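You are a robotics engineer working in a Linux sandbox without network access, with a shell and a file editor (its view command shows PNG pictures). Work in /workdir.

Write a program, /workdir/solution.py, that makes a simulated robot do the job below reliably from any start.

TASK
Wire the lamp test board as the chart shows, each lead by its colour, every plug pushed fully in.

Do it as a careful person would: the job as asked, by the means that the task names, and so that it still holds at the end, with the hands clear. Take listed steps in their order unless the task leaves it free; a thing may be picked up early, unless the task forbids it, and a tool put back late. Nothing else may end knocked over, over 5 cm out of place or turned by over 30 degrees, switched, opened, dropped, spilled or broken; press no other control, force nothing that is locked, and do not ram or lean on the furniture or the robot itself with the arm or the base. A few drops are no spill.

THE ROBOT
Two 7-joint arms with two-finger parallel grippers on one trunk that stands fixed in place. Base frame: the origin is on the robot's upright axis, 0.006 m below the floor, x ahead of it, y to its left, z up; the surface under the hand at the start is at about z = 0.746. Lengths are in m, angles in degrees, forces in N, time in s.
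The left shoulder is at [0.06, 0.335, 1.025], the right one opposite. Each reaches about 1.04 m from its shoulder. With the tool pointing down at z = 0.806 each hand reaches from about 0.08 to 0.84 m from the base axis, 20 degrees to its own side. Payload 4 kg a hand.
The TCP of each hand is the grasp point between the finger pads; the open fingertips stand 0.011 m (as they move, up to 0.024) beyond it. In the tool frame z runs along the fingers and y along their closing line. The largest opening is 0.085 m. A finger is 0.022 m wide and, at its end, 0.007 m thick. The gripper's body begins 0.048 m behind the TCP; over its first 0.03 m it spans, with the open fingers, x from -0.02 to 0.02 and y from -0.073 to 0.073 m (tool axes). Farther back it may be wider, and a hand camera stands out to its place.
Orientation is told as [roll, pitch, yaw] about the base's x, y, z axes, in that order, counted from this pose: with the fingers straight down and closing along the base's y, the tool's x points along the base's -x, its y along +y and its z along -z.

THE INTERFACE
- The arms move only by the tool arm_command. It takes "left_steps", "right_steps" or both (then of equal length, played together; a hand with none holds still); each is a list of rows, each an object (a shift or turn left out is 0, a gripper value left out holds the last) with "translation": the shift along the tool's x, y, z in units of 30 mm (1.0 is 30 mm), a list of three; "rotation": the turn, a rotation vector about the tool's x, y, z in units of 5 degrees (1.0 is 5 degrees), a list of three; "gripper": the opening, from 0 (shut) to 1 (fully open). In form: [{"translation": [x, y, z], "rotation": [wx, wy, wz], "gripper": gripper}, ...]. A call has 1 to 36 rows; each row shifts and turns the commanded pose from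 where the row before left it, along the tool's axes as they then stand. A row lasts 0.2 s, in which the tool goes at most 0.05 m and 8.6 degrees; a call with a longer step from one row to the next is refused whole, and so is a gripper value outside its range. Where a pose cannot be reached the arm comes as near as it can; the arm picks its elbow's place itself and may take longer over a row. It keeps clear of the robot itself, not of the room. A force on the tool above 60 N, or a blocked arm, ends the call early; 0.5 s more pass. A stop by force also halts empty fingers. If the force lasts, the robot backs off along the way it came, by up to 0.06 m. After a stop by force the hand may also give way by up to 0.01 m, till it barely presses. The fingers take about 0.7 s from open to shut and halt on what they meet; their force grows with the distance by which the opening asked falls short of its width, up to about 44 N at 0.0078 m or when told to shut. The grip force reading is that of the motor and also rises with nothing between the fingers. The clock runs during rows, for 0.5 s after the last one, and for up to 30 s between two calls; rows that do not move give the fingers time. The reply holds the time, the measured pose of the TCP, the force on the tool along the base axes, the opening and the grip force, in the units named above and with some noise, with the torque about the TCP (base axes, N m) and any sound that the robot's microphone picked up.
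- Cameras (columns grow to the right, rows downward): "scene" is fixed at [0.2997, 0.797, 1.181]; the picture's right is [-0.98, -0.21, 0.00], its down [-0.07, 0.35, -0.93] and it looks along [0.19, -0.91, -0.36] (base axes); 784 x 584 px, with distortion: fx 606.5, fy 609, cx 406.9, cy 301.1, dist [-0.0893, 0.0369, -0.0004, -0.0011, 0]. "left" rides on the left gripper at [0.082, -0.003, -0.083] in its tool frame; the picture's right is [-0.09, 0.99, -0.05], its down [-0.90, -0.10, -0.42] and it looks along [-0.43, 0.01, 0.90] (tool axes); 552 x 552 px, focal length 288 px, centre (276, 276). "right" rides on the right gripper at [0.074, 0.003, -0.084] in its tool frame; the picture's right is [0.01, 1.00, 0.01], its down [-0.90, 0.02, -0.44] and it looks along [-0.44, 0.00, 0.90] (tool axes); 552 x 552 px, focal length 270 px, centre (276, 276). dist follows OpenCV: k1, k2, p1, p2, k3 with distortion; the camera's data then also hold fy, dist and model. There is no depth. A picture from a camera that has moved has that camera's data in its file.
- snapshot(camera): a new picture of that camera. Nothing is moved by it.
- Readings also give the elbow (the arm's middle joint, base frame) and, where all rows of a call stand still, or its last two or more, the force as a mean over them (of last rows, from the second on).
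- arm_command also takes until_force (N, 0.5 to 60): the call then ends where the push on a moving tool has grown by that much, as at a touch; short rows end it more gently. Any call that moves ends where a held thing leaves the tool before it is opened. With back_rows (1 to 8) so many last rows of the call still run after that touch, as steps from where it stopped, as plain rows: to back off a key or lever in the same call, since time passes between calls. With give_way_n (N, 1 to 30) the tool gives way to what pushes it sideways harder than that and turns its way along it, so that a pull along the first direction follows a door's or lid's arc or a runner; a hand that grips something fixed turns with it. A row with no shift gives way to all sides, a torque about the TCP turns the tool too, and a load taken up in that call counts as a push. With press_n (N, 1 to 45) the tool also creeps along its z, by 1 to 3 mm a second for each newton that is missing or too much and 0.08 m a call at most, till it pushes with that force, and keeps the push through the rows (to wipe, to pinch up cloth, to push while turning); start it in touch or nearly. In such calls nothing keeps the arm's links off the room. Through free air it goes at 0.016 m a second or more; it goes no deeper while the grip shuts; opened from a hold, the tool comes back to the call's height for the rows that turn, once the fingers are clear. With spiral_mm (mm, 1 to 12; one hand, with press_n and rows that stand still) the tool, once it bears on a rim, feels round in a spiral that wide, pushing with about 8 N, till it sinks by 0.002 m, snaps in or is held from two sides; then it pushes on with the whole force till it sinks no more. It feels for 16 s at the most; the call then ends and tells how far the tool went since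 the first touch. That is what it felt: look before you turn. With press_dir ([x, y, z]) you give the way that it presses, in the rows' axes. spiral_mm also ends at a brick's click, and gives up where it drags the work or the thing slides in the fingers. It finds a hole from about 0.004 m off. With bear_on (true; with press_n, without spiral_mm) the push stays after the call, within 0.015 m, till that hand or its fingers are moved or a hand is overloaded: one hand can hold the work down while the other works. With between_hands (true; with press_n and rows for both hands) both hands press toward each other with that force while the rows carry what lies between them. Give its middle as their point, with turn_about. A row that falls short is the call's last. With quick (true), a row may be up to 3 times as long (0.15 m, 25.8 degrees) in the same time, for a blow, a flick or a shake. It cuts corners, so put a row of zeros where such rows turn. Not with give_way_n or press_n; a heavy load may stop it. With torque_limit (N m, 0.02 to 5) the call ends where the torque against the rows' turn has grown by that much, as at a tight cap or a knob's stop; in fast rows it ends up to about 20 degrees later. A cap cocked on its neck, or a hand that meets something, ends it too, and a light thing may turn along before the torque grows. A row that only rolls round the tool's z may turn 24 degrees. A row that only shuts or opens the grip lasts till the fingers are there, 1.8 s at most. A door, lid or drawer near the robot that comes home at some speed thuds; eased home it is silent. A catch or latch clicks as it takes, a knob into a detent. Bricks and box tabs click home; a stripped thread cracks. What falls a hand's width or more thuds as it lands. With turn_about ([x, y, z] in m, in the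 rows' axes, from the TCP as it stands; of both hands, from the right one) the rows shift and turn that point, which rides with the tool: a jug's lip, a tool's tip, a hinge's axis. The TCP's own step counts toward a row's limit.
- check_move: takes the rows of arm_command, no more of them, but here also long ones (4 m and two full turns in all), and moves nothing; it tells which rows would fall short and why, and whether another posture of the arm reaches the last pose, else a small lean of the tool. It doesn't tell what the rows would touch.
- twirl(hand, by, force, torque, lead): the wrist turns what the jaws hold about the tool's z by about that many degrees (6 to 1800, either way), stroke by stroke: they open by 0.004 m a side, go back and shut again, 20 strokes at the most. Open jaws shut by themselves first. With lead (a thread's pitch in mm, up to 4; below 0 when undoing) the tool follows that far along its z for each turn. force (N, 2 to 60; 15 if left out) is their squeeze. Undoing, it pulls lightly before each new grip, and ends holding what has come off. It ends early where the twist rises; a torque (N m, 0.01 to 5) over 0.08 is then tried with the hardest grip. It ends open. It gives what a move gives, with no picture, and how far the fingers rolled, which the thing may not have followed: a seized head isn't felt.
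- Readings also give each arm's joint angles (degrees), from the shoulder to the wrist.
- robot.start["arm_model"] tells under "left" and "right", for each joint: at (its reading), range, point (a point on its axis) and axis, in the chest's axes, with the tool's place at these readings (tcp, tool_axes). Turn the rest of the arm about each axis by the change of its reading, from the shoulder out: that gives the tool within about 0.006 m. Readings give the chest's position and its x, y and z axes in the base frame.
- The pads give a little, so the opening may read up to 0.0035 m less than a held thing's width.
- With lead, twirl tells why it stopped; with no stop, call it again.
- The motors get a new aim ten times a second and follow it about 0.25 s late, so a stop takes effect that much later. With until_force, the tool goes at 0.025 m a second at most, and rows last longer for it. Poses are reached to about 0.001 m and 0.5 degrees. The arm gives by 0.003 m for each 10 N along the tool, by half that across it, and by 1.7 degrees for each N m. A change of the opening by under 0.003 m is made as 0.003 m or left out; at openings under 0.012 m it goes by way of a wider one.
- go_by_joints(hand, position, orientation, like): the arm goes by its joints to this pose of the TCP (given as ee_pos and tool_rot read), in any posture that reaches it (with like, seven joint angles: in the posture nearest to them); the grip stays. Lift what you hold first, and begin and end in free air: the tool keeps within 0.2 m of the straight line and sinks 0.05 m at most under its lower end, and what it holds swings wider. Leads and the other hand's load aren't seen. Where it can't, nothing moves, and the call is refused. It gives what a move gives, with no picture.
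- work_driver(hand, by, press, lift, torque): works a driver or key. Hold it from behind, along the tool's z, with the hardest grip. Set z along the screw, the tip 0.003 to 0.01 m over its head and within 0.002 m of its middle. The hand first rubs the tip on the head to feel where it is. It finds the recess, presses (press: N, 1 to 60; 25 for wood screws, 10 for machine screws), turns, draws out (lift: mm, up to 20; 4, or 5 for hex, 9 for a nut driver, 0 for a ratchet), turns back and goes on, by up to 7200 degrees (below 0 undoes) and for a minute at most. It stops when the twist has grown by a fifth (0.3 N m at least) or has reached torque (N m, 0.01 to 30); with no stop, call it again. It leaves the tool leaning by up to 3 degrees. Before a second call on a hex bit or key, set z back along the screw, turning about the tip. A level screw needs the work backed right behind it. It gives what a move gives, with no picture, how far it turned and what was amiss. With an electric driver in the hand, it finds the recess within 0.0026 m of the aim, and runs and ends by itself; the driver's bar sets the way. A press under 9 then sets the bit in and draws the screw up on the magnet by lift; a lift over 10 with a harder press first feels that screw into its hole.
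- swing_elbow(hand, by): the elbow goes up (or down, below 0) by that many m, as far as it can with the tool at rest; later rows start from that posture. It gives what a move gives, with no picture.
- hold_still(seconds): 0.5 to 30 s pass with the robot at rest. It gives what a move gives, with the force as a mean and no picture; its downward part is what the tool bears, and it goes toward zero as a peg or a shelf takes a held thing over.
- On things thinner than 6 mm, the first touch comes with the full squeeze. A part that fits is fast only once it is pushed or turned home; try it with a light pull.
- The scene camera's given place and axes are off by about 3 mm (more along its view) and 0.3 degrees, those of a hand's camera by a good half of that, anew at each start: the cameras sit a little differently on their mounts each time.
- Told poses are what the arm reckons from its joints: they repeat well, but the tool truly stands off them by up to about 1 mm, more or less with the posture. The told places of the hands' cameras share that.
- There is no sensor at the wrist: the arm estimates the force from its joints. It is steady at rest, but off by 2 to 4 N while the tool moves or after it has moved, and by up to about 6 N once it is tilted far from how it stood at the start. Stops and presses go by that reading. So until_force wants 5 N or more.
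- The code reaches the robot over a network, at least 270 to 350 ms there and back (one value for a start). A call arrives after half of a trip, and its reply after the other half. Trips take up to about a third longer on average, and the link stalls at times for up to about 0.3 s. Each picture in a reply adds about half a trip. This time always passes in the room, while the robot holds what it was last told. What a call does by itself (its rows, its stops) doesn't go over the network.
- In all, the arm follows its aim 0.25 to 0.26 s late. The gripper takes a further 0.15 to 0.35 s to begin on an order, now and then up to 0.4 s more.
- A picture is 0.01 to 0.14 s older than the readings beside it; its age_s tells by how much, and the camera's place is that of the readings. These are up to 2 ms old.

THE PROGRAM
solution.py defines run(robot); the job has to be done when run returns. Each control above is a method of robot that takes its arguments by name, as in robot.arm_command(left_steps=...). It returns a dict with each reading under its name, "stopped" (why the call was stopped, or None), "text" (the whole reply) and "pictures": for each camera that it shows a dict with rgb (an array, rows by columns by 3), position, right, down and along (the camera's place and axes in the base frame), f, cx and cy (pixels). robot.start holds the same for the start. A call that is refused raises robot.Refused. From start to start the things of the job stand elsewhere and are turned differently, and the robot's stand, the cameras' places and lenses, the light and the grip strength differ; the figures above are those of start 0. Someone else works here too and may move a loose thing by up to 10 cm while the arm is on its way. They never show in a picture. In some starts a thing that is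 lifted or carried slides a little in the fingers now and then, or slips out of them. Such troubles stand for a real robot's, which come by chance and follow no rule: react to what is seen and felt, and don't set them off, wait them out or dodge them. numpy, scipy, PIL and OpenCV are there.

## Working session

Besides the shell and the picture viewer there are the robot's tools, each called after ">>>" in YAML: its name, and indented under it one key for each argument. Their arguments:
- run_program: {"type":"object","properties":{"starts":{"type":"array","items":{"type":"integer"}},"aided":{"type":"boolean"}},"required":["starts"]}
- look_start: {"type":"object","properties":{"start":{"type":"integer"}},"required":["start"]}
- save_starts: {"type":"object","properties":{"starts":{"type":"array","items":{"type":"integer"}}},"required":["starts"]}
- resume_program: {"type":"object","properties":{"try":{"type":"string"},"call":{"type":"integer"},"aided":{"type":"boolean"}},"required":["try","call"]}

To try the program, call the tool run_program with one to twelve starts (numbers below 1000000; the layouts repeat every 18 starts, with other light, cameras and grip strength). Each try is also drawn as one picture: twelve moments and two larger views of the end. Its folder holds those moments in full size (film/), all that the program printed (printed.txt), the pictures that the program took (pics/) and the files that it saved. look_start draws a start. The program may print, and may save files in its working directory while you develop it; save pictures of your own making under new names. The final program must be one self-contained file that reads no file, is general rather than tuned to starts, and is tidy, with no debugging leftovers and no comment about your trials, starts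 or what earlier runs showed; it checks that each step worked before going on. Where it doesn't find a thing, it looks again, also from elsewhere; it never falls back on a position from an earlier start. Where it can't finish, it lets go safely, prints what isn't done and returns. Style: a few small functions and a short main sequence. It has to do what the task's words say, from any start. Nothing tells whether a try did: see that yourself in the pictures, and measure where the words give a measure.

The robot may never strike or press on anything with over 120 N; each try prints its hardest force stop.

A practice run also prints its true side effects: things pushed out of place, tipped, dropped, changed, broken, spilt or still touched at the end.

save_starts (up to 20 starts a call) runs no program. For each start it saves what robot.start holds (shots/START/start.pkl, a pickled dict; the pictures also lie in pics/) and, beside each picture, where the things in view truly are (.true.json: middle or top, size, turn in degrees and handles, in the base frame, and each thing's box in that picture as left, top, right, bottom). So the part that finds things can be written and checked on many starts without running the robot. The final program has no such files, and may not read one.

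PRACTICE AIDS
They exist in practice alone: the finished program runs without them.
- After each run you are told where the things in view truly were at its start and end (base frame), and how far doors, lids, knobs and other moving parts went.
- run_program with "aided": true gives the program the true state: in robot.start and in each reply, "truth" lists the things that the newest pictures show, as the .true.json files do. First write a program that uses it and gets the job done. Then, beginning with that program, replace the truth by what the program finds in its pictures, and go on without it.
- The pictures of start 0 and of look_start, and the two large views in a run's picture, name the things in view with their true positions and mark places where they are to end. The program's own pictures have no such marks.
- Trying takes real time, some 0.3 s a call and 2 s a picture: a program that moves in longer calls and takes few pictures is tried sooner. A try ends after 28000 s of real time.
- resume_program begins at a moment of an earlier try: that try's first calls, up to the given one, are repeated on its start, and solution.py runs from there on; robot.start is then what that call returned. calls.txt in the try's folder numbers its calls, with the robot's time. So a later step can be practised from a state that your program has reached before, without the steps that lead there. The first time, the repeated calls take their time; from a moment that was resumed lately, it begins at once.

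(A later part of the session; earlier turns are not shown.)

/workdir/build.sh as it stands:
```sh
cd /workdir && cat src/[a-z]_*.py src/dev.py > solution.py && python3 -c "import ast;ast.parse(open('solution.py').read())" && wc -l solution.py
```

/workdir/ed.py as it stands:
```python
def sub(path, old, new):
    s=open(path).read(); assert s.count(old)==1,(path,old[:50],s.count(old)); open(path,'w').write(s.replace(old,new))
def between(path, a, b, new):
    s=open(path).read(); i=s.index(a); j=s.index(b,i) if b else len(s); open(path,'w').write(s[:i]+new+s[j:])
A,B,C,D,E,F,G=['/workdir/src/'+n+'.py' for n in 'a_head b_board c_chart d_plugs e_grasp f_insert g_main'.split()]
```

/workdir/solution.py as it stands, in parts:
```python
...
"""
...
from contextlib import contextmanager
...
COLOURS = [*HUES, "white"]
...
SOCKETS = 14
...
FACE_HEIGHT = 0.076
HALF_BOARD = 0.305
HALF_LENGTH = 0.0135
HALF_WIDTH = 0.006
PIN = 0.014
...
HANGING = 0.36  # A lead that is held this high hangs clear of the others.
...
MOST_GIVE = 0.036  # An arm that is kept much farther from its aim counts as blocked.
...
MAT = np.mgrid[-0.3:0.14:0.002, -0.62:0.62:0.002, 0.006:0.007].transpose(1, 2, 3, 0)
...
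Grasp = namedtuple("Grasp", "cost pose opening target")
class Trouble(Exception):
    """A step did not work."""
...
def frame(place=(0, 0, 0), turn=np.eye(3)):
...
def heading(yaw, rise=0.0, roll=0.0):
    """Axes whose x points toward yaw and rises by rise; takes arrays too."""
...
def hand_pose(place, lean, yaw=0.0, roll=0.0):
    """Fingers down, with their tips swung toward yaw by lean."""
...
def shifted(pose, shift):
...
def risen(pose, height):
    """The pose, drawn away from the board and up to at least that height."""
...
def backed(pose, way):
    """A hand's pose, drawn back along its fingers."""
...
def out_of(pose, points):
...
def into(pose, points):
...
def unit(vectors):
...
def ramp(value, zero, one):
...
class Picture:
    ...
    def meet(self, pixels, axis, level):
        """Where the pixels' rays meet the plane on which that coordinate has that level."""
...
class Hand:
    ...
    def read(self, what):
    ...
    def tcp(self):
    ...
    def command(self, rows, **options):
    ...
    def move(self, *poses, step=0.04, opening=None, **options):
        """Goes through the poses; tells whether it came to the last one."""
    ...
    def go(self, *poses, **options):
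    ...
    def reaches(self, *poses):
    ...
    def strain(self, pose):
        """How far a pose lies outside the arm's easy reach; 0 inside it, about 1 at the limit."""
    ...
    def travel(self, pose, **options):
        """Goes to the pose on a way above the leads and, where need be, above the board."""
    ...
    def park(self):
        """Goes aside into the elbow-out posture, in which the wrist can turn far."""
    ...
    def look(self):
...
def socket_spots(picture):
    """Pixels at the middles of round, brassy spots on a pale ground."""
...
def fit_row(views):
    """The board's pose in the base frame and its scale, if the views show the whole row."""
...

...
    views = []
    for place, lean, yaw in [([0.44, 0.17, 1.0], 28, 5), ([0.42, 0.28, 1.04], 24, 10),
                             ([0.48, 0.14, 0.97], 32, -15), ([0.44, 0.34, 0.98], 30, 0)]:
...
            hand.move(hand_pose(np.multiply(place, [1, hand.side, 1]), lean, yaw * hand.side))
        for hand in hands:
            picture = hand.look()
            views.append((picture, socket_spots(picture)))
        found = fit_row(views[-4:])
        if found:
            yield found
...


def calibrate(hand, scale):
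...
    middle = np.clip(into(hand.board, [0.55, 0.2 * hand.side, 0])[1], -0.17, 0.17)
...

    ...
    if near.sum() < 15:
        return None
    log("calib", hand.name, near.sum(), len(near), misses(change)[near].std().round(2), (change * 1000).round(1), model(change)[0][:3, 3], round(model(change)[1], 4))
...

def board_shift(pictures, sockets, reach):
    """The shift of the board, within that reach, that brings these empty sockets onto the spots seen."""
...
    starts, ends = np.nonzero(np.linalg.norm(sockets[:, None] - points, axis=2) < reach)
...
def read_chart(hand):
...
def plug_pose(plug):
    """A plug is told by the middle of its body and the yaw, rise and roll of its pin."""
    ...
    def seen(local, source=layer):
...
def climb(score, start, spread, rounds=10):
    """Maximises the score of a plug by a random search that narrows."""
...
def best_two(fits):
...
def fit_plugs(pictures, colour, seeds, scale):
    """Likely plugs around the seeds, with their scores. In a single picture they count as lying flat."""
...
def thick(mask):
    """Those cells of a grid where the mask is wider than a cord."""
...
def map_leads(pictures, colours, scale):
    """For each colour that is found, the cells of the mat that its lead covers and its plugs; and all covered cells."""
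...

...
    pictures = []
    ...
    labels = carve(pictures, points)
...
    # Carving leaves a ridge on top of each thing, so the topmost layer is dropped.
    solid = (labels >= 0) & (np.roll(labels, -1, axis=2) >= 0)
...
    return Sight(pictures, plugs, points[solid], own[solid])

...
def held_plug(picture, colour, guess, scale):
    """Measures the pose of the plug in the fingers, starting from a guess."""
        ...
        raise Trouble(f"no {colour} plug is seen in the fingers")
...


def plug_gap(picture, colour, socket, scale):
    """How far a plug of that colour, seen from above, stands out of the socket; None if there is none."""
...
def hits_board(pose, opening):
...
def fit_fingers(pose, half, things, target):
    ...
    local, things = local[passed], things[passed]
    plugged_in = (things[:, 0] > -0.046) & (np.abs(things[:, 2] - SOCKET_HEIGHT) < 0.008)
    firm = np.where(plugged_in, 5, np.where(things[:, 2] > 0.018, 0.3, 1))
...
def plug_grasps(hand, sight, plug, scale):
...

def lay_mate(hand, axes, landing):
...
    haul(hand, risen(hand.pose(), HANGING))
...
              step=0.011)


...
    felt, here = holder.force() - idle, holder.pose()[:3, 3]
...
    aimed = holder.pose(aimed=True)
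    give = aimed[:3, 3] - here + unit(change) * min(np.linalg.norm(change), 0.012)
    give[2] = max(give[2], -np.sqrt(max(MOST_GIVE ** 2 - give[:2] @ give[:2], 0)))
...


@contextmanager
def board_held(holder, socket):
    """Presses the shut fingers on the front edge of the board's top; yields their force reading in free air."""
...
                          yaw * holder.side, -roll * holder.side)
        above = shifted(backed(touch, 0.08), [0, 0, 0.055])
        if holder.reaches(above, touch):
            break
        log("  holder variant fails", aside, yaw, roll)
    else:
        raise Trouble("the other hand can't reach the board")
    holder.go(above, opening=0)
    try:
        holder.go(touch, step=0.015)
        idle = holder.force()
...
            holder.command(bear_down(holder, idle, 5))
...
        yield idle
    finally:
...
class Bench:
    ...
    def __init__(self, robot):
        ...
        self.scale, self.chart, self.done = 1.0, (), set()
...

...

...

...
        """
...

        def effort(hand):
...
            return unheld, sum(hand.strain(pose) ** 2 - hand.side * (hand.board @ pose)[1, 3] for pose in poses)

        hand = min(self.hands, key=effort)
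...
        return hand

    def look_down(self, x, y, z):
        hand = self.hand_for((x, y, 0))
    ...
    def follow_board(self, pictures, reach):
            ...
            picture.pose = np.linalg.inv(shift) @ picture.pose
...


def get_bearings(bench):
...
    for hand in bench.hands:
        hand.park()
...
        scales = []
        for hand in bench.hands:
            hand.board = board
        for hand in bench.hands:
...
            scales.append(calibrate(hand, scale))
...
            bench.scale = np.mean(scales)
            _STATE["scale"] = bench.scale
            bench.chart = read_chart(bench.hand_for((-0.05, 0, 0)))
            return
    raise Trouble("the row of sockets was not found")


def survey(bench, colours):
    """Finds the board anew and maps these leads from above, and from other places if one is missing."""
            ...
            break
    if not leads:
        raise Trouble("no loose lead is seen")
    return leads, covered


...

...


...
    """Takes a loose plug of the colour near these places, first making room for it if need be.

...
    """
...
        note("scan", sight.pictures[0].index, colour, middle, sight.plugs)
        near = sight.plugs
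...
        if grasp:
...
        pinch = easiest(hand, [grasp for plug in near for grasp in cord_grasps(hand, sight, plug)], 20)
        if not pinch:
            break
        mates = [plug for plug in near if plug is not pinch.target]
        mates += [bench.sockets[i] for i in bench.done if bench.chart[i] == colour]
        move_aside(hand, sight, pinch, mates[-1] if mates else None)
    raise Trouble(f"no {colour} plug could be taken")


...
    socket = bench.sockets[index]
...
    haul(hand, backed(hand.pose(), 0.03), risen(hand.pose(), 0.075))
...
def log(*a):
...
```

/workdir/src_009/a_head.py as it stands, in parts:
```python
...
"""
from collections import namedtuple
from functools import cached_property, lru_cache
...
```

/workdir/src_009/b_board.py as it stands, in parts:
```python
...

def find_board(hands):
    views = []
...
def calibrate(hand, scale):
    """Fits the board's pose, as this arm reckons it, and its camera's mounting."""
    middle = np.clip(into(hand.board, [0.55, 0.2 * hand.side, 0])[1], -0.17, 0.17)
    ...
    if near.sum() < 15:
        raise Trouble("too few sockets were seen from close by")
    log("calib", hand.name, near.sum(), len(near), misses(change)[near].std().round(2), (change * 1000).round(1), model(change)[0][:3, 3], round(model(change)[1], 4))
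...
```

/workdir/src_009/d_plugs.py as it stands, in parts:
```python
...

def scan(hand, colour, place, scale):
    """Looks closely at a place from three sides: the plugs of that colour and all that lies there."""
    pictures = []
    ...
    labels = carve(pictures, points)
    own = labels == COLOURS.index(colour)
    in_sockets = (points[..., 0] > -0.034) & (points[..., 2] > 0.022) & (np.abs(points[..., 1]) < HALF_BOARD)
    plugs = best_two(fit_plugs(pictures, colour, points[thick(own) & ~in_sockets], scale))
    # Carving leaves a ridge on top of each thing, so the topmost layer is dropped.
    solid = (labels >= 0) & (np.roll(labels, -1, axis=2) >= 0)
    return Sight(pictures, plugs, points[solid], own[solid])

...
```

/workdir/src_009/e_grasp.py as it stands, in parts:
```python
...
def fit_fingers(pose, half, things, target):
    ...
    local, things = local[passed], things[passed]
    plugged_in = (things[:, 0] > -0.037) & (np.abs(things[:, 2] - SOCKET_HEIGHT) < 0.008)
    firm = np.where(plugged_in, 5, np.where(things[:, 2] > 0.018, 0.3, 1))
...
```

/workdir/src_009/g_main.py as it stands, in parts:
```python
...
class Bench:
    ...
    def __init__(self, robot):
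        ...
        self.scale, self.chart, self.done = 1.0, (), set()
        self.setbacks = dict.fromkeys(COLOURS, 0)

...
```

```bash
cd /workdir && cat > p1.py <<'EOF'
from ed import *
sub(A,"FIRMEST = 50  # N","FIRMEST = 46  # N")
between(F,'def lay_mate(',None,'''def lay_mate(hand, axes, landing):
    """Lifts the whole lead clear of the others and lowers it at that y, so that its hanging plug lies down."""
    haul(hand, risen(hand.pose(), HANGING))
    hand.move(*(frame([x, landing, HANGING - drop], axes) for x, drop in [(-0.04, 0), (-0.05, 0.05), (-0.11, 0.16)]),
              step=0.011)


def bear_down(holder, idle, pull, count=3):
    """That many rows, which bring the holding hand nearer to its firmest press and to that pull."""
    felt, here = holder.force() - idle, holder.pose()[:3, 3]
    change = 0.00045 * (felt - [np.clip(pull, 0, 0.62 * abs(felt[2])), 0, 36])
    aimed = holder.pose(aimed=True)
    give = aimed[:3, 3] - here + unit(change) * min(np.linalg.norm(change), 0.012)
    give[2] = max(give[2], -np.sqrt(max(MOST_GIVE ** 2 - give[:2] @ give[:2], 0)))
    rows, holder.aim = holder.rows([frame(here + give, aimed[:3, :3])], 0.007)
    return rows + [{}] * (count - len(rows))


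@contextmanager
def board_held(holder, socket):
    """Presses the shut fingers on the front edge of the board's top; yields their force reading in free air."""
    for aside, yaw, roll in [(0.058, 25, 45), (0.06, 25, 57), (0.06, 8, 50), (0.08, 40, 57), (0.1, 30, 66)]:
        touch = hand_pose([socket[0] + 0.005, socket[1] + aside * holder.side, FACE_HEIGHT + 0.011], 0,
                          yaw * holder.side, -roll * holder.side)
        above = shifted(backed(touch, 0.08), [0, 0, 0.055])
        if holder.reaches(above, touch):
            break
        log("  holder variant fails", aside, yaw, roll)
    else:
        raise Trouble("the other hand can't reach the board")
    holder.go(above, opening=0)
    try:
        holder.go(touch, step=0.015)
        idle = holder.force()
        for _ in range(2):
            holder.command(bear_down(holder, idle, 5))
        if (holder.force() - idle)[2] < 6:
            raise Trouble("the other hand did not meet the board")
        yield idle
    finally:
        holder.move(holder.pose(), backed(holder.pose(), 0.02), above, step=0.02)


def snapped(hand):
    return any(line.startswith("heard") and "snap" in line for line in hand.readings["text"].splitlines())


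def way_to_go(hand, home):
    return home[0, 3] - hand.pose()[0, 3]


def find_hole(hand, home):
    """Feels for the socket with the pin; home is the hand's pose with the plug fully in."""
    hand.command([{}] * 3, press_n=11, press_dir=hand.pose()[0, :3].tolist(), spiral_mm=8)
    hand.aim = hand.tcp()
    log("  felt", round(way_to_go(hand, home) * 1e3, 1), ((hand.pose() - home)[1:3, 3] * 1e3).round(1), snapped(hand), (hand.readings["stopped"] or "")[28:70])
    if way_to_go(hand, home) > PIN - 0.003 and "sank" not in hand.readings["text"]:
        raise Trouble("the pin did not find its socket")


def rocking(hand, socket, shift):
    """Rows that shift the hand's aim and rock the plug once round its pin, so that the pin doesn't bind."""
    aimed = shifted(hand.pose(aimed=True), shift)
    pin = np.linalg.inv(hand.pose()) @ frame(socket)
    turns = [frame(turn=heading(2 * np.sin(phase), 3 * np.cos(phase))) for phase in np.arange(8) * np.pi / 4]
    rows, hand.aim = hand.rows([aimed @ pin @ turn @ np.linalg.inv(pin) for turn in turns] + [aimed, aimed], 1.0)
    return rows


def press_home(hand, socket, home, idle):
    """Pushes harder step by step till the plug snaps in; gives up if the board or the holding hand slides."""
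    holder = hand.other
    rest, slack = holder.pose()[0, 3], np.clip(hand.force(), -3, 3)
    for _ in range(24):
        force = hand.force() - slack
        log("   press", force.round(), "holder", (holder.force() - idle).round(), "to go", round(way_to_go(hand, home) * 1e3, 1), "holder moved", round((holder.pose()[0, 3] - rest) * 1e3, 1))
        sliding = way_to_go(hand, home) < -0.004 or abs(holder.pose()[0, 3] - rest) > 0.004
        if snapped(hand) or sliding or -force[0] > FIRMEST:
            break
        if (holder.force() - idle)[2] < 14:
            holder.command(bear_down(holder, idle, 5))
            continue
        rows = rocking(hand, socket, [0.0028, *np.clip(0.0002 * force[1:], -0.001, 0.001)])
        hand.command(rows, **{f"{holder.name}_steps": bear_down(holder, idle, 2 - force[0], len(rows))})
    log("  HOME" if snapped(hand) else "  NOT HOME", force.round(), round(way_to_go(hand, home) * 1e3, 1))


def plug_in(hand, socket, home):
    """Pushes the held plug in while the other hand holds the board, and lets go; tells whether it snapped in."""
    with board_held(hand.other, socket) as idle:
        if way_to_go(hand, home) > PIN - 0.003:
            find_hole(hand, home)
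        press_home(hand, socket, home, idle)
        heard = snapped(hand)
        hand.move(hand.pose(), step=0.008)
    let_go(hand)
    return heard


''')
sub(D,'''    return plug_pose(plug)


def plug_gap''','''    settled, unmoved = climb(score, start, [0.0007, 0.0007, 0.0007, 0, 0, 0], rounds=4)
    log("  unmoved", round(quality - settled, 3), ((unmoved - start) * 1e3).round(1)[:3])
    return plug_pose(plug if quality > settled + 0.08 else unmoved)


def plug_gap''')
sub(D,'def scan(hand, colour, place, scale):\n    """Looks closely at a place from three sides: the plugs of that colour and all that lies there."""','def scan(hand, colour, place, filled, scale):\n    """Looks closely at a place from three sides: the loose plugs of that colour and all that lies there."""')
sub(D,'''    own = labels == COLOURS.index(colour)
    in_sockets = (points[..., 0] > -0.034) & (points[..., 2] > 0.022) & (np.abs(points[..., 1]) < HALF_BOARD)
    plugs = best_two(fit_plugs(pictures, colour, points[thick(own) & ~in_sockets], scale))
    # Carving leaves a ridge on top of each thing, so the topmost layer is dropped.
    solid = (labels >= 0) & (np.roll(labels, -1, axis=2) >= 0)
''','''    in_sockets = (points[..., 0] > -0.04) & (points[..., 2] > 0.022) & (np.abs(points[..., 1]) < HALF_BOARD)
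    own = (labels == COLOURS.index(colour)) & ~in_sockets
    plugs = best_two(fit_plugs(pictures, colour, points[thick(own)], scale))
    # Carving leaves a ridge on top of each thing, so the topmost layer is dropped.
    solid = (labels >= 0) & (np.roll(labels, -1, axis=2) >= 0)
    for socket in filled:
        x, y, z = np.moveaxis(np.abs(points - socket), -1, 0)
        solid |= np.maximum(y, z) < np.interp(x, [0.027, 0.028, 0.045, 0.046], [HALF_WIDTH, 0.004, 0.003, 0])
''')
sub(E,"plugged_in = (things[:, 0] > -0.037)","plugged_in = (things[:, 0] > -0.046)")
between(G,'def get_bearings(','def survey(','''def get_bearings(bench):
    """Finds the board with both hands, till they agree on it, and reads the chart."""
    for hand in bench.hands:
        hand.park()
    for board, scale in board_guesses(bench.hands):
        scales = []
        for hand in bench.hands:
            hand.board = board
        for hand in bench.hands:
            hand.other.park()
            scales.append(calibrate(hand, scale))
        if all(scales) and np.abs(hand.board - hand.other.board).max() < 0.02:
            bench.scale = np.mean(scales)
            _STATE["scale"] = bench.scale
            bench.chart = read_chart(bench.hand_for((-0.05, 0, 0)))
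            return
    raise Trouble("the row of sockets was not found")


''')
between(B,'def find_board(','def calibrate(','''def board_guesses(hands):
    """Looks for the board from one place after another, and yields its pose and scale where it is seen."""
    views = []
    for place, lean, yaw in [([0.44, 0.17, 1.0], 28, 5), ([0.42, 0.28, 1.04], 24, 10),
                             ([0.48, 0.14, 0.97], 32, -15), ([0.44, 0.34, 0.98], 30, 0)]:
        for hand in reversed(hands):
            hand.board = hand.mount_error = np.eye(4)
            hand.move(hand_pose(np.multiply(place, [1, hand.side, 1]), lean, yaw * hand.side))
        for hand in hands:
            picture = hand.look()
            views.append((picture, socket_spots(picture)))
        found = fit_row(views[-4:])
        if found:
            yield found
            views.clear()


''')
sub(B,'''    """Fits the board's pose, as this arm reckons it, and its camera's mounting."""''','''    """Fits the board's pose, as this arm reckons it, and its camera's mounting; tells the scale, or None."""''')
sub(B,'''        raise Trouble("too few sockets were seen from close by")''','''        return None''')
between(G,'    def hand_for(','    def look_down','''    def hand_for(self, spot, sockets=()):
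        """The hand that is better placed for a spot (x, y, yaw), and to carry from there to these sockets.

        The other hand makes room. Beside the sockets it must find the board under it.
        """
        pose = hand_pose([*spot[:2], 0.02], 15, spot[2])
        poses = [pose] + [way for socket in sockets for way in (risen(pose, HANGING), hand_pose(socket, 15))]

        def effort(hand):
            unheld = any(socket[1] * hand.side < 0.1 - HALF_BOARD for socket in sockets)
            return unheld, sum(hand.strain(pose) ** 2 - hand.side * (hand.board @ pose)[1, 3] for pose in poses)

        hand = min(self.hands, key=effort)
        hand.other.park()
        return hand

''')
sub(G,"        return np.abs(out_of(shift, empty) - empty).max()","        return np.abs(out_of(shift, empty) - empty).max(initial=0)")
sub(B,"picture.meet(socket_spots(picture), 2, sockets[0, 2])","picture.meet(socket_spots(picture), 2, sockets[:, 2].max(initial=0))")
between(G,'def first_socket(',None,'''def free_landing(clutter, y, side):
    """Where to lower a lead beside its socket at y, so that its loose plug swings out to a free spot on that side."""
    taken = MAT[clutter & (np.abs(MAT[..., 0] + 0.11) < 0.04), 1]
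    return min(y + side * np.array([0.03, 0.01, 0.05, 0.07]),
               key=lambda landing: ramp(np.abs(taken - landing - 0.05 * side), 0.04, 0.015).sum() // 40)


def fetch_plug(bench, colour, near):
    """Takes a loose plug of the colour near these places, first making room for it if need be.

    Tells the hand, the plug's pose in it and the side to which the lead bends.
    """
    for attempt in range(4):
        middle = np.mean(near, axis=0) if np.ptp(near, axis=0)[:2].max() < 0.14 else near[0]
        hand = bench.hand_for((*middle[:2], np.clip(middle[3], -80, 80)), bench.sockets[bench.open_sockets(colour)])
        sight = scan(hand, colour, middle, bench.sockets[list(bench.done)], bench.scale)
        note("scan", sight.pictures[0].index, colour, middle, sight.plugs)
        near = sight.plugs
        grasps = [grasp for plug in near for grasp in plug_grasps(hand, sight, plug, bench.scale)]
        grasp = easiest(hand, grasps, 1 if bench.setbacks[colour] and not attempt else 3.5)
        if grasp:
            bend = sum(into(plug_pose(grasp.target), plug[:3])[1] for plug in near)
            return hand, take_plug(hand, sight, grasp, colour, bench.scale), 1 if bend > 0 else -1
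        pinch = easiest(hand, [grasp for plug in near for grasp in cord_grasps(hand, sight, plug)], 20)
        if not pinch:
            break
        mates = [plug for plug in near if plug is not pinch.target]
        mates += [bench.sockets[i] for i in bench.done if bench.chart[i] == colour]
        move_aside(hand, sight, pinch, mates[-1] if mates else None)
    raise Trouble(f"no {colour} plug could be taken")


def seat_plug(bench, colour, near, clutter=None):
    """Puts a loose plug into its socket. Given the clutter on the mat, its mate is laid down clear of that."""
    hand, hold, side = fetch_plug(bench, colour, near)
    index = bench.open_sockets(colour)[-(side > 0)]
    socket = bench.sockets[index]
    log("TAKEN", colour, hand.name, "socket", index, "side", side)
    lookout = shifted(before_socket(socket, hold, 0.02, bench.scale), [0, -0.02 * side, 0.06])
    haul(hand, backed(hand.pose(), 0.03), risen(hand.pose(), 0.075))
    if clutter is None:
        haul(hand, lookout)
    else:
        lay_mate(hand, lookout[:3, :3], free_landing(clutter, socket[1], side))
        hand.go(lookout, step=0.012)
    picture = hand.look()
    hold = np.linalg.inv(hand.pose()) @ held_plug(picture, colour, hand.pose() @ hold, bench.scale)
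    if hits_board(before_socket(socket, hold, 0.004 - PIN, bench.scale), 2 * HALF_WIDTH):
        raise Trouble(f"the {colour} plug has slid too far in the fingers")
    if bench.follow_board([picture], 0.1) > 0.015:
        raise Trouble("the board has moved")
    haul(hand, *(before_socket(socket, hold, gap, bench.scale) for gap in (0.015, 0.005)))
    home = plug_in(hand, socket, before_socket(socket, hold, -PIN * bench.scale, bench.scale))
    bench.done.add(index)
    note("seated", picture.index, colour, index)
    for _ in range(3):
        home = home or press_again(bench, index)


def find_mate(bench, colour):
    """The loose plug of a lead whose other plug is in."""
    y = next(bench.sockets[i, 1] for i in bench.done if bench.chart[i] == colour)
    for x, aside in [(-0.06, 0), (-0.09, 0.1), (-0.09, -0.1)]:
        pictures = [bench.look_down(x, y + aside, 0.2)]
        bench.follow_board(pictures, 0.03)
        lead = map_leads(pictures, [colour], bench.scale)[0].get(colour)
        plugs = [plug for plug in lead.plugs if np.hypot(plug[0], plug[1] - y) > 0.025] if lead else []
        if plugs:
            return plugs[:1]
    return [np.array([-0.08, y, 0, 0, 0, 0])]


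def gaps_near(bench, index):
    """Seen from above, how far the plugs around that socket stand out; missing ones are struck off."""
    picture = bench.look_down(0.05, bench.sockets[index, 1], 0.19)
    gaps = {i: plug_gap(picture, bench.chart[i], bench.sockets[i], bench.scale)
            for i in bench.done if abs(i - index) <= 1}
    bench.done -= {i for i, gap in gaps.items() if gap is None}
    return {i: gap for i, gap in gaps.items() if gap is not None}


def press_again(bench, index):
    """Takes a plug that sits in its socket and presses it home; tells whether it snapped in."""
    socket = bench.sockets[index]
    bench.follow_board([bench.look_down(-0.06, socket[1], 0.2)], 0.03)
    gap = gaps_near(bench, index).get(index)
    if gap is None:
        raise Trouble(f"the {bench.chart[index]} plug did not stay in")
    hand = bench.hand_for((-0.02, socket[1], 0), [socket])
    home = hand_pose(socket - [HALF_LENGTH + 0.004, 0, 0.003], 16)
    grasp = Grasp(0, shifted(home, [-gap, 0, 0]), 0.026, None)
    hand.travel(backed(grasp.pose, 0.055), opening=grasp.opening)
    if shut_on(hand, grasp) < 0.009:
        raise Trouble("the fingers missed the plug")
    return plug_in(hand, socket, shifted(home, [max(0.002 - gap, 0), 0, 0]))


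def all_home(bench):
    """Looks along the row, presses in the plugs that stand out and tells whether all was well."""
    proud = [i for middle in (1, 4, 7, 10, 12) for i, gap in gaps_near(bench, middle).items() if gap > 0.004]
    for index in set(proud):
        press_again(bench, index)
    return not proud and len(bench.done) == SOCKETS


def wire_board(bench, mishaps):
    """Wires lead after lead, a begun one first, and goes on after a mishap; tells whether all plugs are in."""
    for _ in range(24):
        begun, loose = ([name for name in COLOURS if len(bench.open_sockets(name)) == left] for left in (1, 2))
        colour = min(begun, key=lambda name: bench.setbacks[name], default=None)
        try:
            if loose and (not colour or bench.setbacks[colour] > 2):
                leads, covered = survey(bench, loose)
                colour = next_colour(bench, leads)
                log("LEAD", colour)
                seat_plug(bench, colour, leads[colour].plugs, covered & ~leads[colour].cells)
            if colour:
                seat_plug(bench, colour, find_mate(bench, colour))
            elif all_home(bench):
                return True
        except mishaps as trouble:
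            log("TROUBLE", trouble); print(trouble)
            bench.setbacks[colour] += 1
            for hand in bench.hands:
                set_down(hand)
    return False


def run(robot):
    bench = Bench(robot)
    get_bearings(bench)
    print(wire_board(bench, (Trouble, robot.Refused)))
    for hand in bench.hands:
        hand.park()
    print("done", len(bench.done))
''')
sub(G,"self.setbacks = dict.fromkeys(COLOURS, 0)","self.setbacks = Counter()")
sub(A,"from collections import namedtuple","from collections import Counter, namedtuple")
sub(G,"""            break
    return leads, covered""","""            break
    if not leads:
        raise Trouble("no loose lead is seen")
    return leads, covered""")
EOF
python3 p1.py && sh build.sh && cat > names.py <<'E'
import ast,builtins,sys
src=open('solution.py').read(); t=ast.parse(src)
defined=set(dir(builtins))
for n in ast.walk(t):
    if isinstance(n,(ast.FunctionDef,ast.ClassDef)): defined.add(n.name)
    elif isinstance(n,ast.Name) and isinstance(n.ctx,ast.Store): defined.add(n.id)
    elif isinstance(n,ast.arg): defined.add(n.arg)
    elif isinstance(n,ast.alias): defined.add(n.asname or n.name)
    elif isinstance(n,ast.ExceptHandler): defined.add(n.name)
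used={n.id for n in ast.walk(t) if isinstance(n,ast.Name) and isinstance(n.ctx,ast.Load)}|{n.attr for n in ast.walk(t) if isinstance(n,ast.Attribute)}
print('undefined',{n.id for n in ast.walk(t) if isinstance(n,ast.Name)}-defined)
print('unused',defined-used-set(dir(builtins))-{None,'_','__init__'})
E
python3 names.py
```

```text
1242 solution.py
undefined set()
unused {'_tm', 'permutations'}
```

```bash
cd /workdir && wc -l src/*.py solution.py && cat build.sh
```

```text
   304 src/a_head.py
   125 src/b_board.py
    52 src/c_chart.py
   216 src/d_plugs.py
    34 src/dev.py
   164 src/e_grasp.py
   115 src/f_insert.py
   232 src/g_main.py
    18 src/probe1.py
  1242 solution.py
  2502 total
cd /workdir && cat src/[a-z]_*.py src/dev.py > solution.py && python3 -c "import ast;ast.parse(open('solution.py').read())" && wc -l solution.py
```

```bash
cd /workdir && cat src/a_head.py src/b_board.py
```

```text
"""Wires the lamp test board as its chart shows.

The hand cameras find the row of sockets, read the chart and map the leads. Each plug is then
located in three pictures, taken where the fingers have room, measured in the hand and pushed
home. A plug that can't be taken cleanly is first moved to a free spot.

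Unless said otherwise, places are in the board's frame: the origin lies on the mat under the
middle of the socket row, x points into the board, y to the left and z up. Lengths are in m and
angles in degrees. A pose is a 4 x 4 matrix; a hand's pose is that of its fingertips.
"""
from collections import Counter, namedtuple
from contextlib import contextmanager
from functools import cached_property, lru_cache
from itertools import permutations, product

import cv2
import numpy as np
from scipy import ndimage
from scipy.optimize import least_squares
from scipy.spatial import cKDTree
from scipy.spatial.transform import Rotation

HUES = {"red": (335, 14), "orange": (14, 42), "yellow": (42, 85), "green": (100, 170),
        "blue": (195, 240), "purple": (248, 305)}
COLOURS = [*HUES, "white"]

# Nominal shapes of the board and the plugs; the measured socket spacing scales them.
SOCKETS = 14
SPACING = 0.0413
SOCKET_HEIGHT = 0.037
FACE_HEIGHT = 0.076
HALF_BOARD = 0.305
HALF_LENGTH = 0.0135
HALF_WIDTH = 0.006
PIN = 0.014
BOOT = 0.010
ROUNDING = 0.0015
CORD_RADIUS = 0.0023

# The robot.
FULL_OPENING = 0.085
FINGERTIP = 0.0238
HALF_FINGER = 0.011
FINGER_END = 0.007
# Way back from the fingertips, and the shut gripper's half sizes there.
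GRIPPER_HULL = [(0, 0.011, 0.007), (0.035, 0.011, 0.018), (0.05, 0.018, 0.028), (0.07, 0.02, 0.046),
                (0.095, 0.02, 0.06), (0.115, 0.038, 0.05), (0.16, 0.045, 0.045)]
WRIST = 0.333
SHOULDER = [0.06, 0.335, 1.025]
OPEN_ROWS = 320
ELBOW_OUT = [-41, 34, -92, 107, 54, 68, 114]

HANGING = 0.36  # A lead that is held this high hangs clear of the others.
FIRMEST = 46  # N
MOST_GIVE = 0.036  # An arm that is kept much farther from its aim counts as blocked.

# The cells in which the leads on the mat are mapped.
MAT = np.mgrid[-0.3:0.14:0.002, -0.62:0.62:0.002, 0.006:0.007].transpose(1, 2, 3, 0)

Lead = namedtuple("Lead", "cells plugs")
Sight = namedtuple("Sight", "pictures plugs points own")
Grasp = namedtuple("Grasp", "cost pose opening target")


class Trouble(Exception):
    """A step did not work."""


# ---------------------------------------------------------------- geometry

def frame(place=(0, 0, 0), turn=np.eye(3)):
    pose = np.eye(4)
    pose[:3, :3], pose[:3, 3] = turn, place
    return pose


def heading(yaw, rise=0.0, roll=0.0):
    """Axes whose x points toward yaw and rises by rise; takes arrays too."""
    angles = np.stack(np.broadcast_arrays(roll, np.negative(rise), yaw), -1)
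    return Rotation.from_euler("xyz", angles, degrees=True).as_matrix()


def hand_pose(place, lean, yaw=0.0, roll=0.0):
    """Fingers down, with their tips swung toward yaw by lean."""
    return frame(place, heading(yaw, lean, roll) * [-1, 1, -1])


def shifted(pose, shift):
    return frame(shift) @ pose


def risen(pose, height):
    """The pose, drawn away from the board and up to at least that height."""
    climb = max(height - pose[2, 3], 0)
    return shifted(pose, [-np.clip(pose[0, 3] + 0.07, 0, climb / 2), 0, climb])


def backed(pose, way):
    """A hand's pose, drawn back along its fingers."""
    return pose @ frame([0, 0, -way])


def yaw_of(direction):
    return np.degrees(np.arctan2(direction[1], direction[0]))


def out_of(pose, points):
    return np.asarray(points) @ pose[:3, :3].T + pose[:3, 3]


def into(pose, points):
    return (np.asarray(points) - pose[:3, 3]) @ pose[:3, :3]


def unit(vectors):
    return vectors / (np.linalg.norm(vectors, axis=-1, keepdims=True) + 1e-12)


def grid(*axes):
    return np.stack(np.meshgrid(*axes, indexing="ij"), -1)


def ramp(value, zero, one):
    return np.clip((value - zero) / (one - zero), 0, 1)


def wrapped(angle):
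    return (angle + 180) % 360 - 180


def disc(size):
    return cv2.getStructuringElement(cv2.MORPH_ELLIPSE, (size, size))


class Picture:
    """A hand camera's picture, and the camera's pose in the frame that it is used in."""

    def __init__(self, data):
        self.rgb = data["rgb"].astype(np.float32)
        self.focal = data["f"]
        self.centre = np.array([data["cx"], data["cy"]]) - 0.5
        axes = np.column_stack([data["right"], data["down"], data["along"]])
        self.told = self.pose = frame(data["position"], Rotation.from_matrix(axes).as_matrix())

    def project(self, points):
        local = into(self.pose, points)
        return local[..., :2] / np.maximum(local[..., 2:], 1e-3) * self.focal + self.centre

    def meet(self, pixels, axis, level):
        """Where the pixels' rays meet the plane on which that coordinate has that level."""
        flat = (pixels - self.centre) / self.focal
        rays = flat @ self.pose[:3, :2].T + self.pose[:3, 2]
        eye = self.pose[:3, 3]
        return eye + rays * ((level - eye[axis]) / (rays[..., axis, None] + 1e-12))

    def sample(self, layer, points, order=1, outside=0):
        pixels = self.project(points)
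        return ndimage.map_coordinates(layer, [pixels[..., 1], pixels[..., 0]], order=order, cval=outside)

    @cached_property
    def shades(self):
        """Each pixel's index among the hues, its saturation and its brightness against the prevailing grey."""
        pixels = self.rgb[:OPEN_ROWS:4, ::4].reshape(-1, 3)
        tint = np.ptp(pixels, axis=1) / (pixels.max(1) + 1)
        grey = np.median(pixels[tint <= max(0.2, np.percentile(tint, 25))], axis=0) + 1
        smooth = cv2.GaussianBlur(self.rgb, (0, 0), 0.6)
        hue, saturation, value = cv2.split(cv2.cvtColor(smooth / grey, cv2.COLOR_RGB2HSV))
        index = np.select([(hue - low) % 360 < (high - low) % 360 for low, high in HUES.values()],
                          range(len(HUES)), -1)
        return index, np.minimum(saturation, cv2.cvtColor(smooth, cv2.COLOR_RGB2HSV)[..., 1]), value

    @cached_property
    def layers(self):
        """For each lead colour, how surely each pixel shows a narrow thing of that colour, from 0 to 1."""
        index, saturation, value = self.shades
        wide = np.ones((65, 65), np.uint8)

        def narrow(layer):
            return cv2.morphologyEx(layer, cv2.MORPH_TOPHAT, wide)

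        tinted = ramp(saturation, 0.09, 0.17)
        bright = ramp(narrow(value), 0.5, 1.7)
        glare = self.rgb.max(2) > 235
        layers, free = {}, 1.0
        for i, name in enumerate(HUES):
            layer = np.maximum(ramp(narrow(saturation * value * (index == i)), 0.2, 1.1), bright * (index == i))
            layer = layer * tinted * free
            washed_out = glare * ramp(cv2.morphologyEx(layer, cv2.MORPH_CLOSE, disc(13)) - layer, 0.5, 0.8)
            layers[name], free = np.maximum(layer, washed_out * free), free * (1 - washed_out)
        return {**layers, "white": bright * (1 - tinted) * free}

    @cached_property
    def labels(self):
        """For each pixel the index of its lead colour, or -1."""
        layers = np.stack([self.layers[name] for name in COLOURS])
        return np.where(layers.max(0) > 0.45, layers.argmax(0), -1)


# ---------------------------------------------------------------- the hands

class Hand:
    """An arm with its gripper and camera. Until the board is found, it works in the base frame."""

    def __init__(self, robot, name, other=None):
        self.robot, self.name, self.other = robot, name, other or Hand(robot, "right", self)
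        self.side = 1 if name == "left" else -1
        self.readings = robot.start
        self.board = np.eye(4)
        self.mount_error = np.eye(4)
        self.aim = self.tcp()

    def read(self, what):
        return np.array(self.readings[f"{self.name}_{what}"])

    def tcp(self):
        roll, pitch, yaw = self.read("tool_rot")
        return hand_pose(self.read("ee_pos"), -pitch, yaw, roll)

    def pose(self, aimed=False):
        return np.linalg.inv(self.board) @ (self.aim if aimed else self.tcp()) @ frame([0, 0, FINGERTIP])

    def rows(self, poses, step, swing=7):
        """Rows that lead through the poses, and the TCP's pose after them."""
        rows, now = [], self.aim
        for pose in poses:
            goal = self.board @ pose @ frame([0, 0, -FINGERTIP])
            shift = goal[:3, 3] - now[:3, 3]
            turn = Rotation.from_matrix(now[:3, :3].T @ goal[:3, :3]).as_rotvec(degrees=True)
            count = int(max(np.linalg.norm(shift) / step, np.linalg.norm(turn) / swing)) + 1
            for i in range(count):
                axes = now[:3, :3] @ Rotation.from_rotvec(turn * i / count, degrees=True).as_matrix()
                rows.append({"translation": (shift @ axes / count / 0.03).tolist(),
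                             "rotation": (turn / count / 5).tolist()})
            now = goal
        return rows, now

    def command(self, rows, **options):
        self.readings = self.other.readings = self.robot.arm_command(**{f"{self.name}_steps": rows}, **options)
        if self.readings["stopped"]:
            self.aim, self.other.aim = self.tcp(), self.other.tcp()

    def move(self, *poses, step=0.04, opening=None, **options):
        """Goes through the poses; tells whether it came to the last one."""
        rows, goal = self.rows(poses, step)
        if opening is not None:
            rows[0]["gripper"] = opening / FULL_OPENING
        for first in range(0, len(rows), 36):
            self.command(rows[first:first + 36], **options)
            if self.readings["stopped"]:
                break
        miss = np.linalg.inv(goal) @ self.tcp()
        turn = Rotation.from_matrix(miss[:3, :3]).as_rotvec()
        arrived = (not self.readings["stopped"] and np.linalg.norm(miss[:3, 3]) < 0.004
                   and np.linalg.norm(turn) < 0.06)
        # The joints stick a little, so the reading corrects the reckoned aim only in part.
        share = 0.3 if arrived else 1.0
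        self.aim = goal @ frame(miss[:3, 3] * share, Rotation.from_rotvec(turn * share).as_matrix())
        return arrived

    def go(self, *poses, **options):
        if not self.move(*poses, **options):
            raise Trouble(f"the {self.name} hand did not arrive")

    def grip(self, opening):
        self.command([{"gripper": opening / FULL_OPENING}])
        return float(self.read("gripper_width"))

    def force(self):
        return self.read("ft_force") @ self.board[:3, :3]

    def reaches(self, *poses):
        rows, _ = self.rows(poses, 1.0, 360)
        return "fall short" not in self.robot.check_move(**{f"{self.name}_steps": rows})["text"]

    def strain(self, pose):
        """How far a pose lies outside the arm's easy reach; 0 inside it, about 1 at the limit."""
        told = self.board @ pose
        arm = out_of(told, [0, 0, -WRIST]) - np.multiply(SHOULDER, [1, self.side, 1])
        twist = wrapped(yaw_of(told[:3, 1]) - 90 - yaw_of(arm)) * self.side
        return max(0, (abs(np.linalg.norm(arm) - 0.485) - 0.18) / 0.04, (-twist - 55) / 20)

    def travel(self, pose, **options):
        """Goes to the pose on a way above the leads and, where need be, above the board."""
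        ends = self.pose(), pose
        height = 0.19 if max(end[0, 3] for end in ends) > -0.012 else 0.1
        return self.move(*(risen(end, height) for end in ends if end[2, 3] < height - 0.005), pose, **options)

    def park(self):
        """Goes aside into the elbow-out posture, in which the wrist can turn far."""
        place = [0.46, 0.5 * self.side, 1.05]
        if np.linalg.norm(self.read("ee_pos") - place) < 0.02:
            return
        if self.pose()[2, 3] < 0.17:
            self.move(risen(self.pose(), 0.22))
        self.readings = self.robot.go_by_joints(hand=self.name, position=place, like=ELBOW_OUT,
                                                orientation=[0, -15, 20 * self.side])
        self.aim = self.tcp()

    def look(self):
        picture = Picture(self.robot.snapshot(camera=self.name)["pictures"][self.name])
        picture.pose = np.linalg.inv(self.board) @ picture.told @ self.mount_error
        return picture


# ---------------------------------------------------------------- the board

def socket_spots(picture):
    """Pixels at the middles of round, brassy spots on a pale ground."""
    rgb = cv2.GaussianBlur(picture.rgb, (0, 0), 0.7)
    spots = []
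    for size in (41, 25, 15):
        ground = cv2.morphologyEx(rgb, cv2.MORPH_CLOSE, disc(size))
        shade = rgb / (ground + 1)
        count, blobs, boxes, middles = cv2.connectedComponentsWithStats(np.uint8(shade[..., 2] < 0.72))
        for i in range(1, count):
            x, y, w, h, area = boxes[i]
            if not (size / 3 < w <= size and 0.35 * w < h < 1.6 * w and area > 0.5 * w * h):
                continue
            inside = shade[y:y + h, x:x + w][blobs[y:y + h, x:x + w] == i]
            beside = rgb[y + h // 2].take([x - 3, x + w + 2], axis=0, mode="clip")
            brassy = np.percentile(inside[:, 0] - inside[:, 2], 80) > 0.15
            pale = beside.min() > 0.66 * max(beside.max(), ground[y + h // 2, x + w // 2].max())
            whole = min(x, y) > 0 and max(x + w, y + h) < len(rgb)
            if brassy and pale and whole and all(np.linalg.norm(middles[i] - spot) > 4 for spot in spots):
                spots.append(middles[i])
    return np.reshape(spots, (-1, 2))


def socket_places(scale):
    across = ((SOCKETS - 1) / 2 - np.arange(SOCKETS)) * SPACING
    return grid([0.0], across, [SOCKET_HEIGHT]).reshape(-1, 3) * scale


def fit_row(views):
    """The board's pose in the base frame and its scale, if the views show the whole row."""
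    best, found = 0, None
    for level in np.arange(0.75, 0.815, 0.001):
        points = np.vstack([picture.meet(spots, 2, level) for picture, spots in views])
        for left, right in product(points, repeat=2):
            span = left - right
            scale = np.linalg.norm(span) / (SPACING * (SOCKETS - 1))
            if not (0.88 < scale < 1.1 and span[1] > abs(span[0])):
                continue
            gaps = np.linalg.norm(np.linspace(left, right, SOCKETS)[:, None] - points, axis=2)
            score = (1 - 5 * gaps[gaps < 0.016]).sum() - 10 * abs(scale - 1)
            if (gaps.min(1) < 0.01).sum() >= SOCKETS - 2 and score > best:
                foot = (left + right) / 2 - [0, 0, SOCKET_HEIGHT * scale]
                best, found = score, (frame(foot, heading(np.degrees(np.arctan2(-span[0], span[1])))), scale)
    return found


def board_guesses(hands):
    """Looks for the board from one place after another, and yields its pose and scale where it is seen."""
    views = []
    for place, lean, yaw in [([0.44, 0.17, 1.0], 28, 5), ([0.42, 0.28, 1.04], 24, 10),
                             ([0.48, 0.14, 0.97], 32, -15), ([0.44, 0.34, 0.98], 30, 0)]:
        for hand in reversed(hands):
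            hand.board = hand.mount_error = np.eye(4)
            hand.move(hand_pose(np.multiply(place, [1, hand.side, 1]), lean, yaw * hand.side))
        for hand in hands:
            picture = hand.look()
            views.append((picture, socket_spots(picture)))
        found = fit_row(views[-4:])
        if found:
            yield found
            views.clear()


def calibrate(hand, scale):
    """Fits the board's pose, as this arm reckons it, and its camera's mounting; tells the scale, or None."""
    middle = np.clip(into(hand.board, [0.55, 0.2 * hand.side, 0])[1], -0.17, 0.17)
    views = []
    for x, y, z, lean, yaw, roll in [(-0.10, 0, 0.15, 25, 0, 0), (-0.08, 0.05, 0.11, 25, -35, 0),
                                     (-0.05, 0, 0.12, 5, 0, -15), (-0.05, 0, 0.08, 22, 0, 0),
                                     (-0.07, 0, 0.08, 42, 0, 0), (-0.08, -0.05, 0.11, 25, 35, 0)]:
        hand.move(hand_pose([x, middle + y * hand.side, z], lean, yaw * hand.side, roll * hand.side))
        picture = hand.look()
        views.append((picture, socket_spots(picture)))

    def model(change):
        return (hand.board @ frame(change[:3], heading(np.degrees(change[3]))), scale + change[4],
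                frame(change[5:8], Rotation.from_rotvec(change[8:]).as_matrix()))

    def misses(change):
        """For each spot, its way in pixels to the nearest socket of the model."""
        board, size, mount_error = model(change)
        ways = []
        for picture, spots in views:
            picture.pose = np.linalg.inv(board) @ picture.told @ mount_error
            sockets = picture.project(socket_places(size))
            ways.append(sockets[cKDTree(sockets).query(spots)[1]] - spots)
        return np.vstack(ways)

    change = np.zeros(11)
    for limit in (25, 5, 2):
        near = np.linalg.norm(misses(change), axis=1) < limit
        change = least_squares(lambda c: np.r_[misses(c)[near].ravel(), c[5:8] / 0.003, c[8:] / 0.005],
                               change, loss="soft_l1", x_scale=0.001).x
    if near.sum() < 15:
        return None
    log("calib", hand.name, near.sum(), len(near), misses(change)[near].std().round(2), (change * 1000).round(1), model(change)[0][:3, 3], round(model(change)[1], 4))
    hand.board, scale, hand.mount_error = model(change)
    return scale


def board_shift(pictures, sockets, reach):
    """The shift of the board, within that reach, that brings these empty sockets onto the spots seen."""
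    points = np.vstack([picture.meet(socket_spots(picture), 2, sockets[:, 2].max(initial=0)) for picture in pictures])
    starts, ends = np.nonzero(np.linalg.norm(sockets[:, None] - points, axis=2) < reach)
    if not len(starts):
        return np.eye(4)
    spots, guesses = cKDTree(points), []
    for yaw in np.arange(-180 * reach, 180 * reach, 0.5):
        moved = (sockets - sockets[starts, None]) @ heading(yaw).T + points[ends, None]
        merits = ramp(spots.query(moved)[0], 0.007, 0.002).sum(1) - 8 * np.linalg.norm(moved - sockets, axis=2).mean(1)
        guesses.append((merits.max(), moved[merits.argmax()]))
    gaps, nearest = spots.query(max(guesses, key=lambda guess: guess[0])[1])
    was, seen = sockets[gaps < 0.005], points[nearest[gaps < 0.005]]
    if len(was) < min(3, len(sockets)) and np.abs(seen - was).max() > 0.012:
        return np.eye(4)

    def shift(change):
        return frame([*change[:2], 0], heading(change[2]))

    change = least_squares(lambda c: np.r_[(out_of(shift(c), was) - seen).ravel(), c * [0.1, 0.1, 0.0005]], [0, 0, 0]).x
    log("  board", len(was), "of", len(sockets), len(points), (change * [1e3, 1e3, 1]).round(1), "max", (np.abs(out_of(shift(change), was) - was).max() * 1e3).round(1))
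    return shift(change) if np.abs(out_of(shift(change), was) - was).max() > 0.003 else np.eye(4)
```

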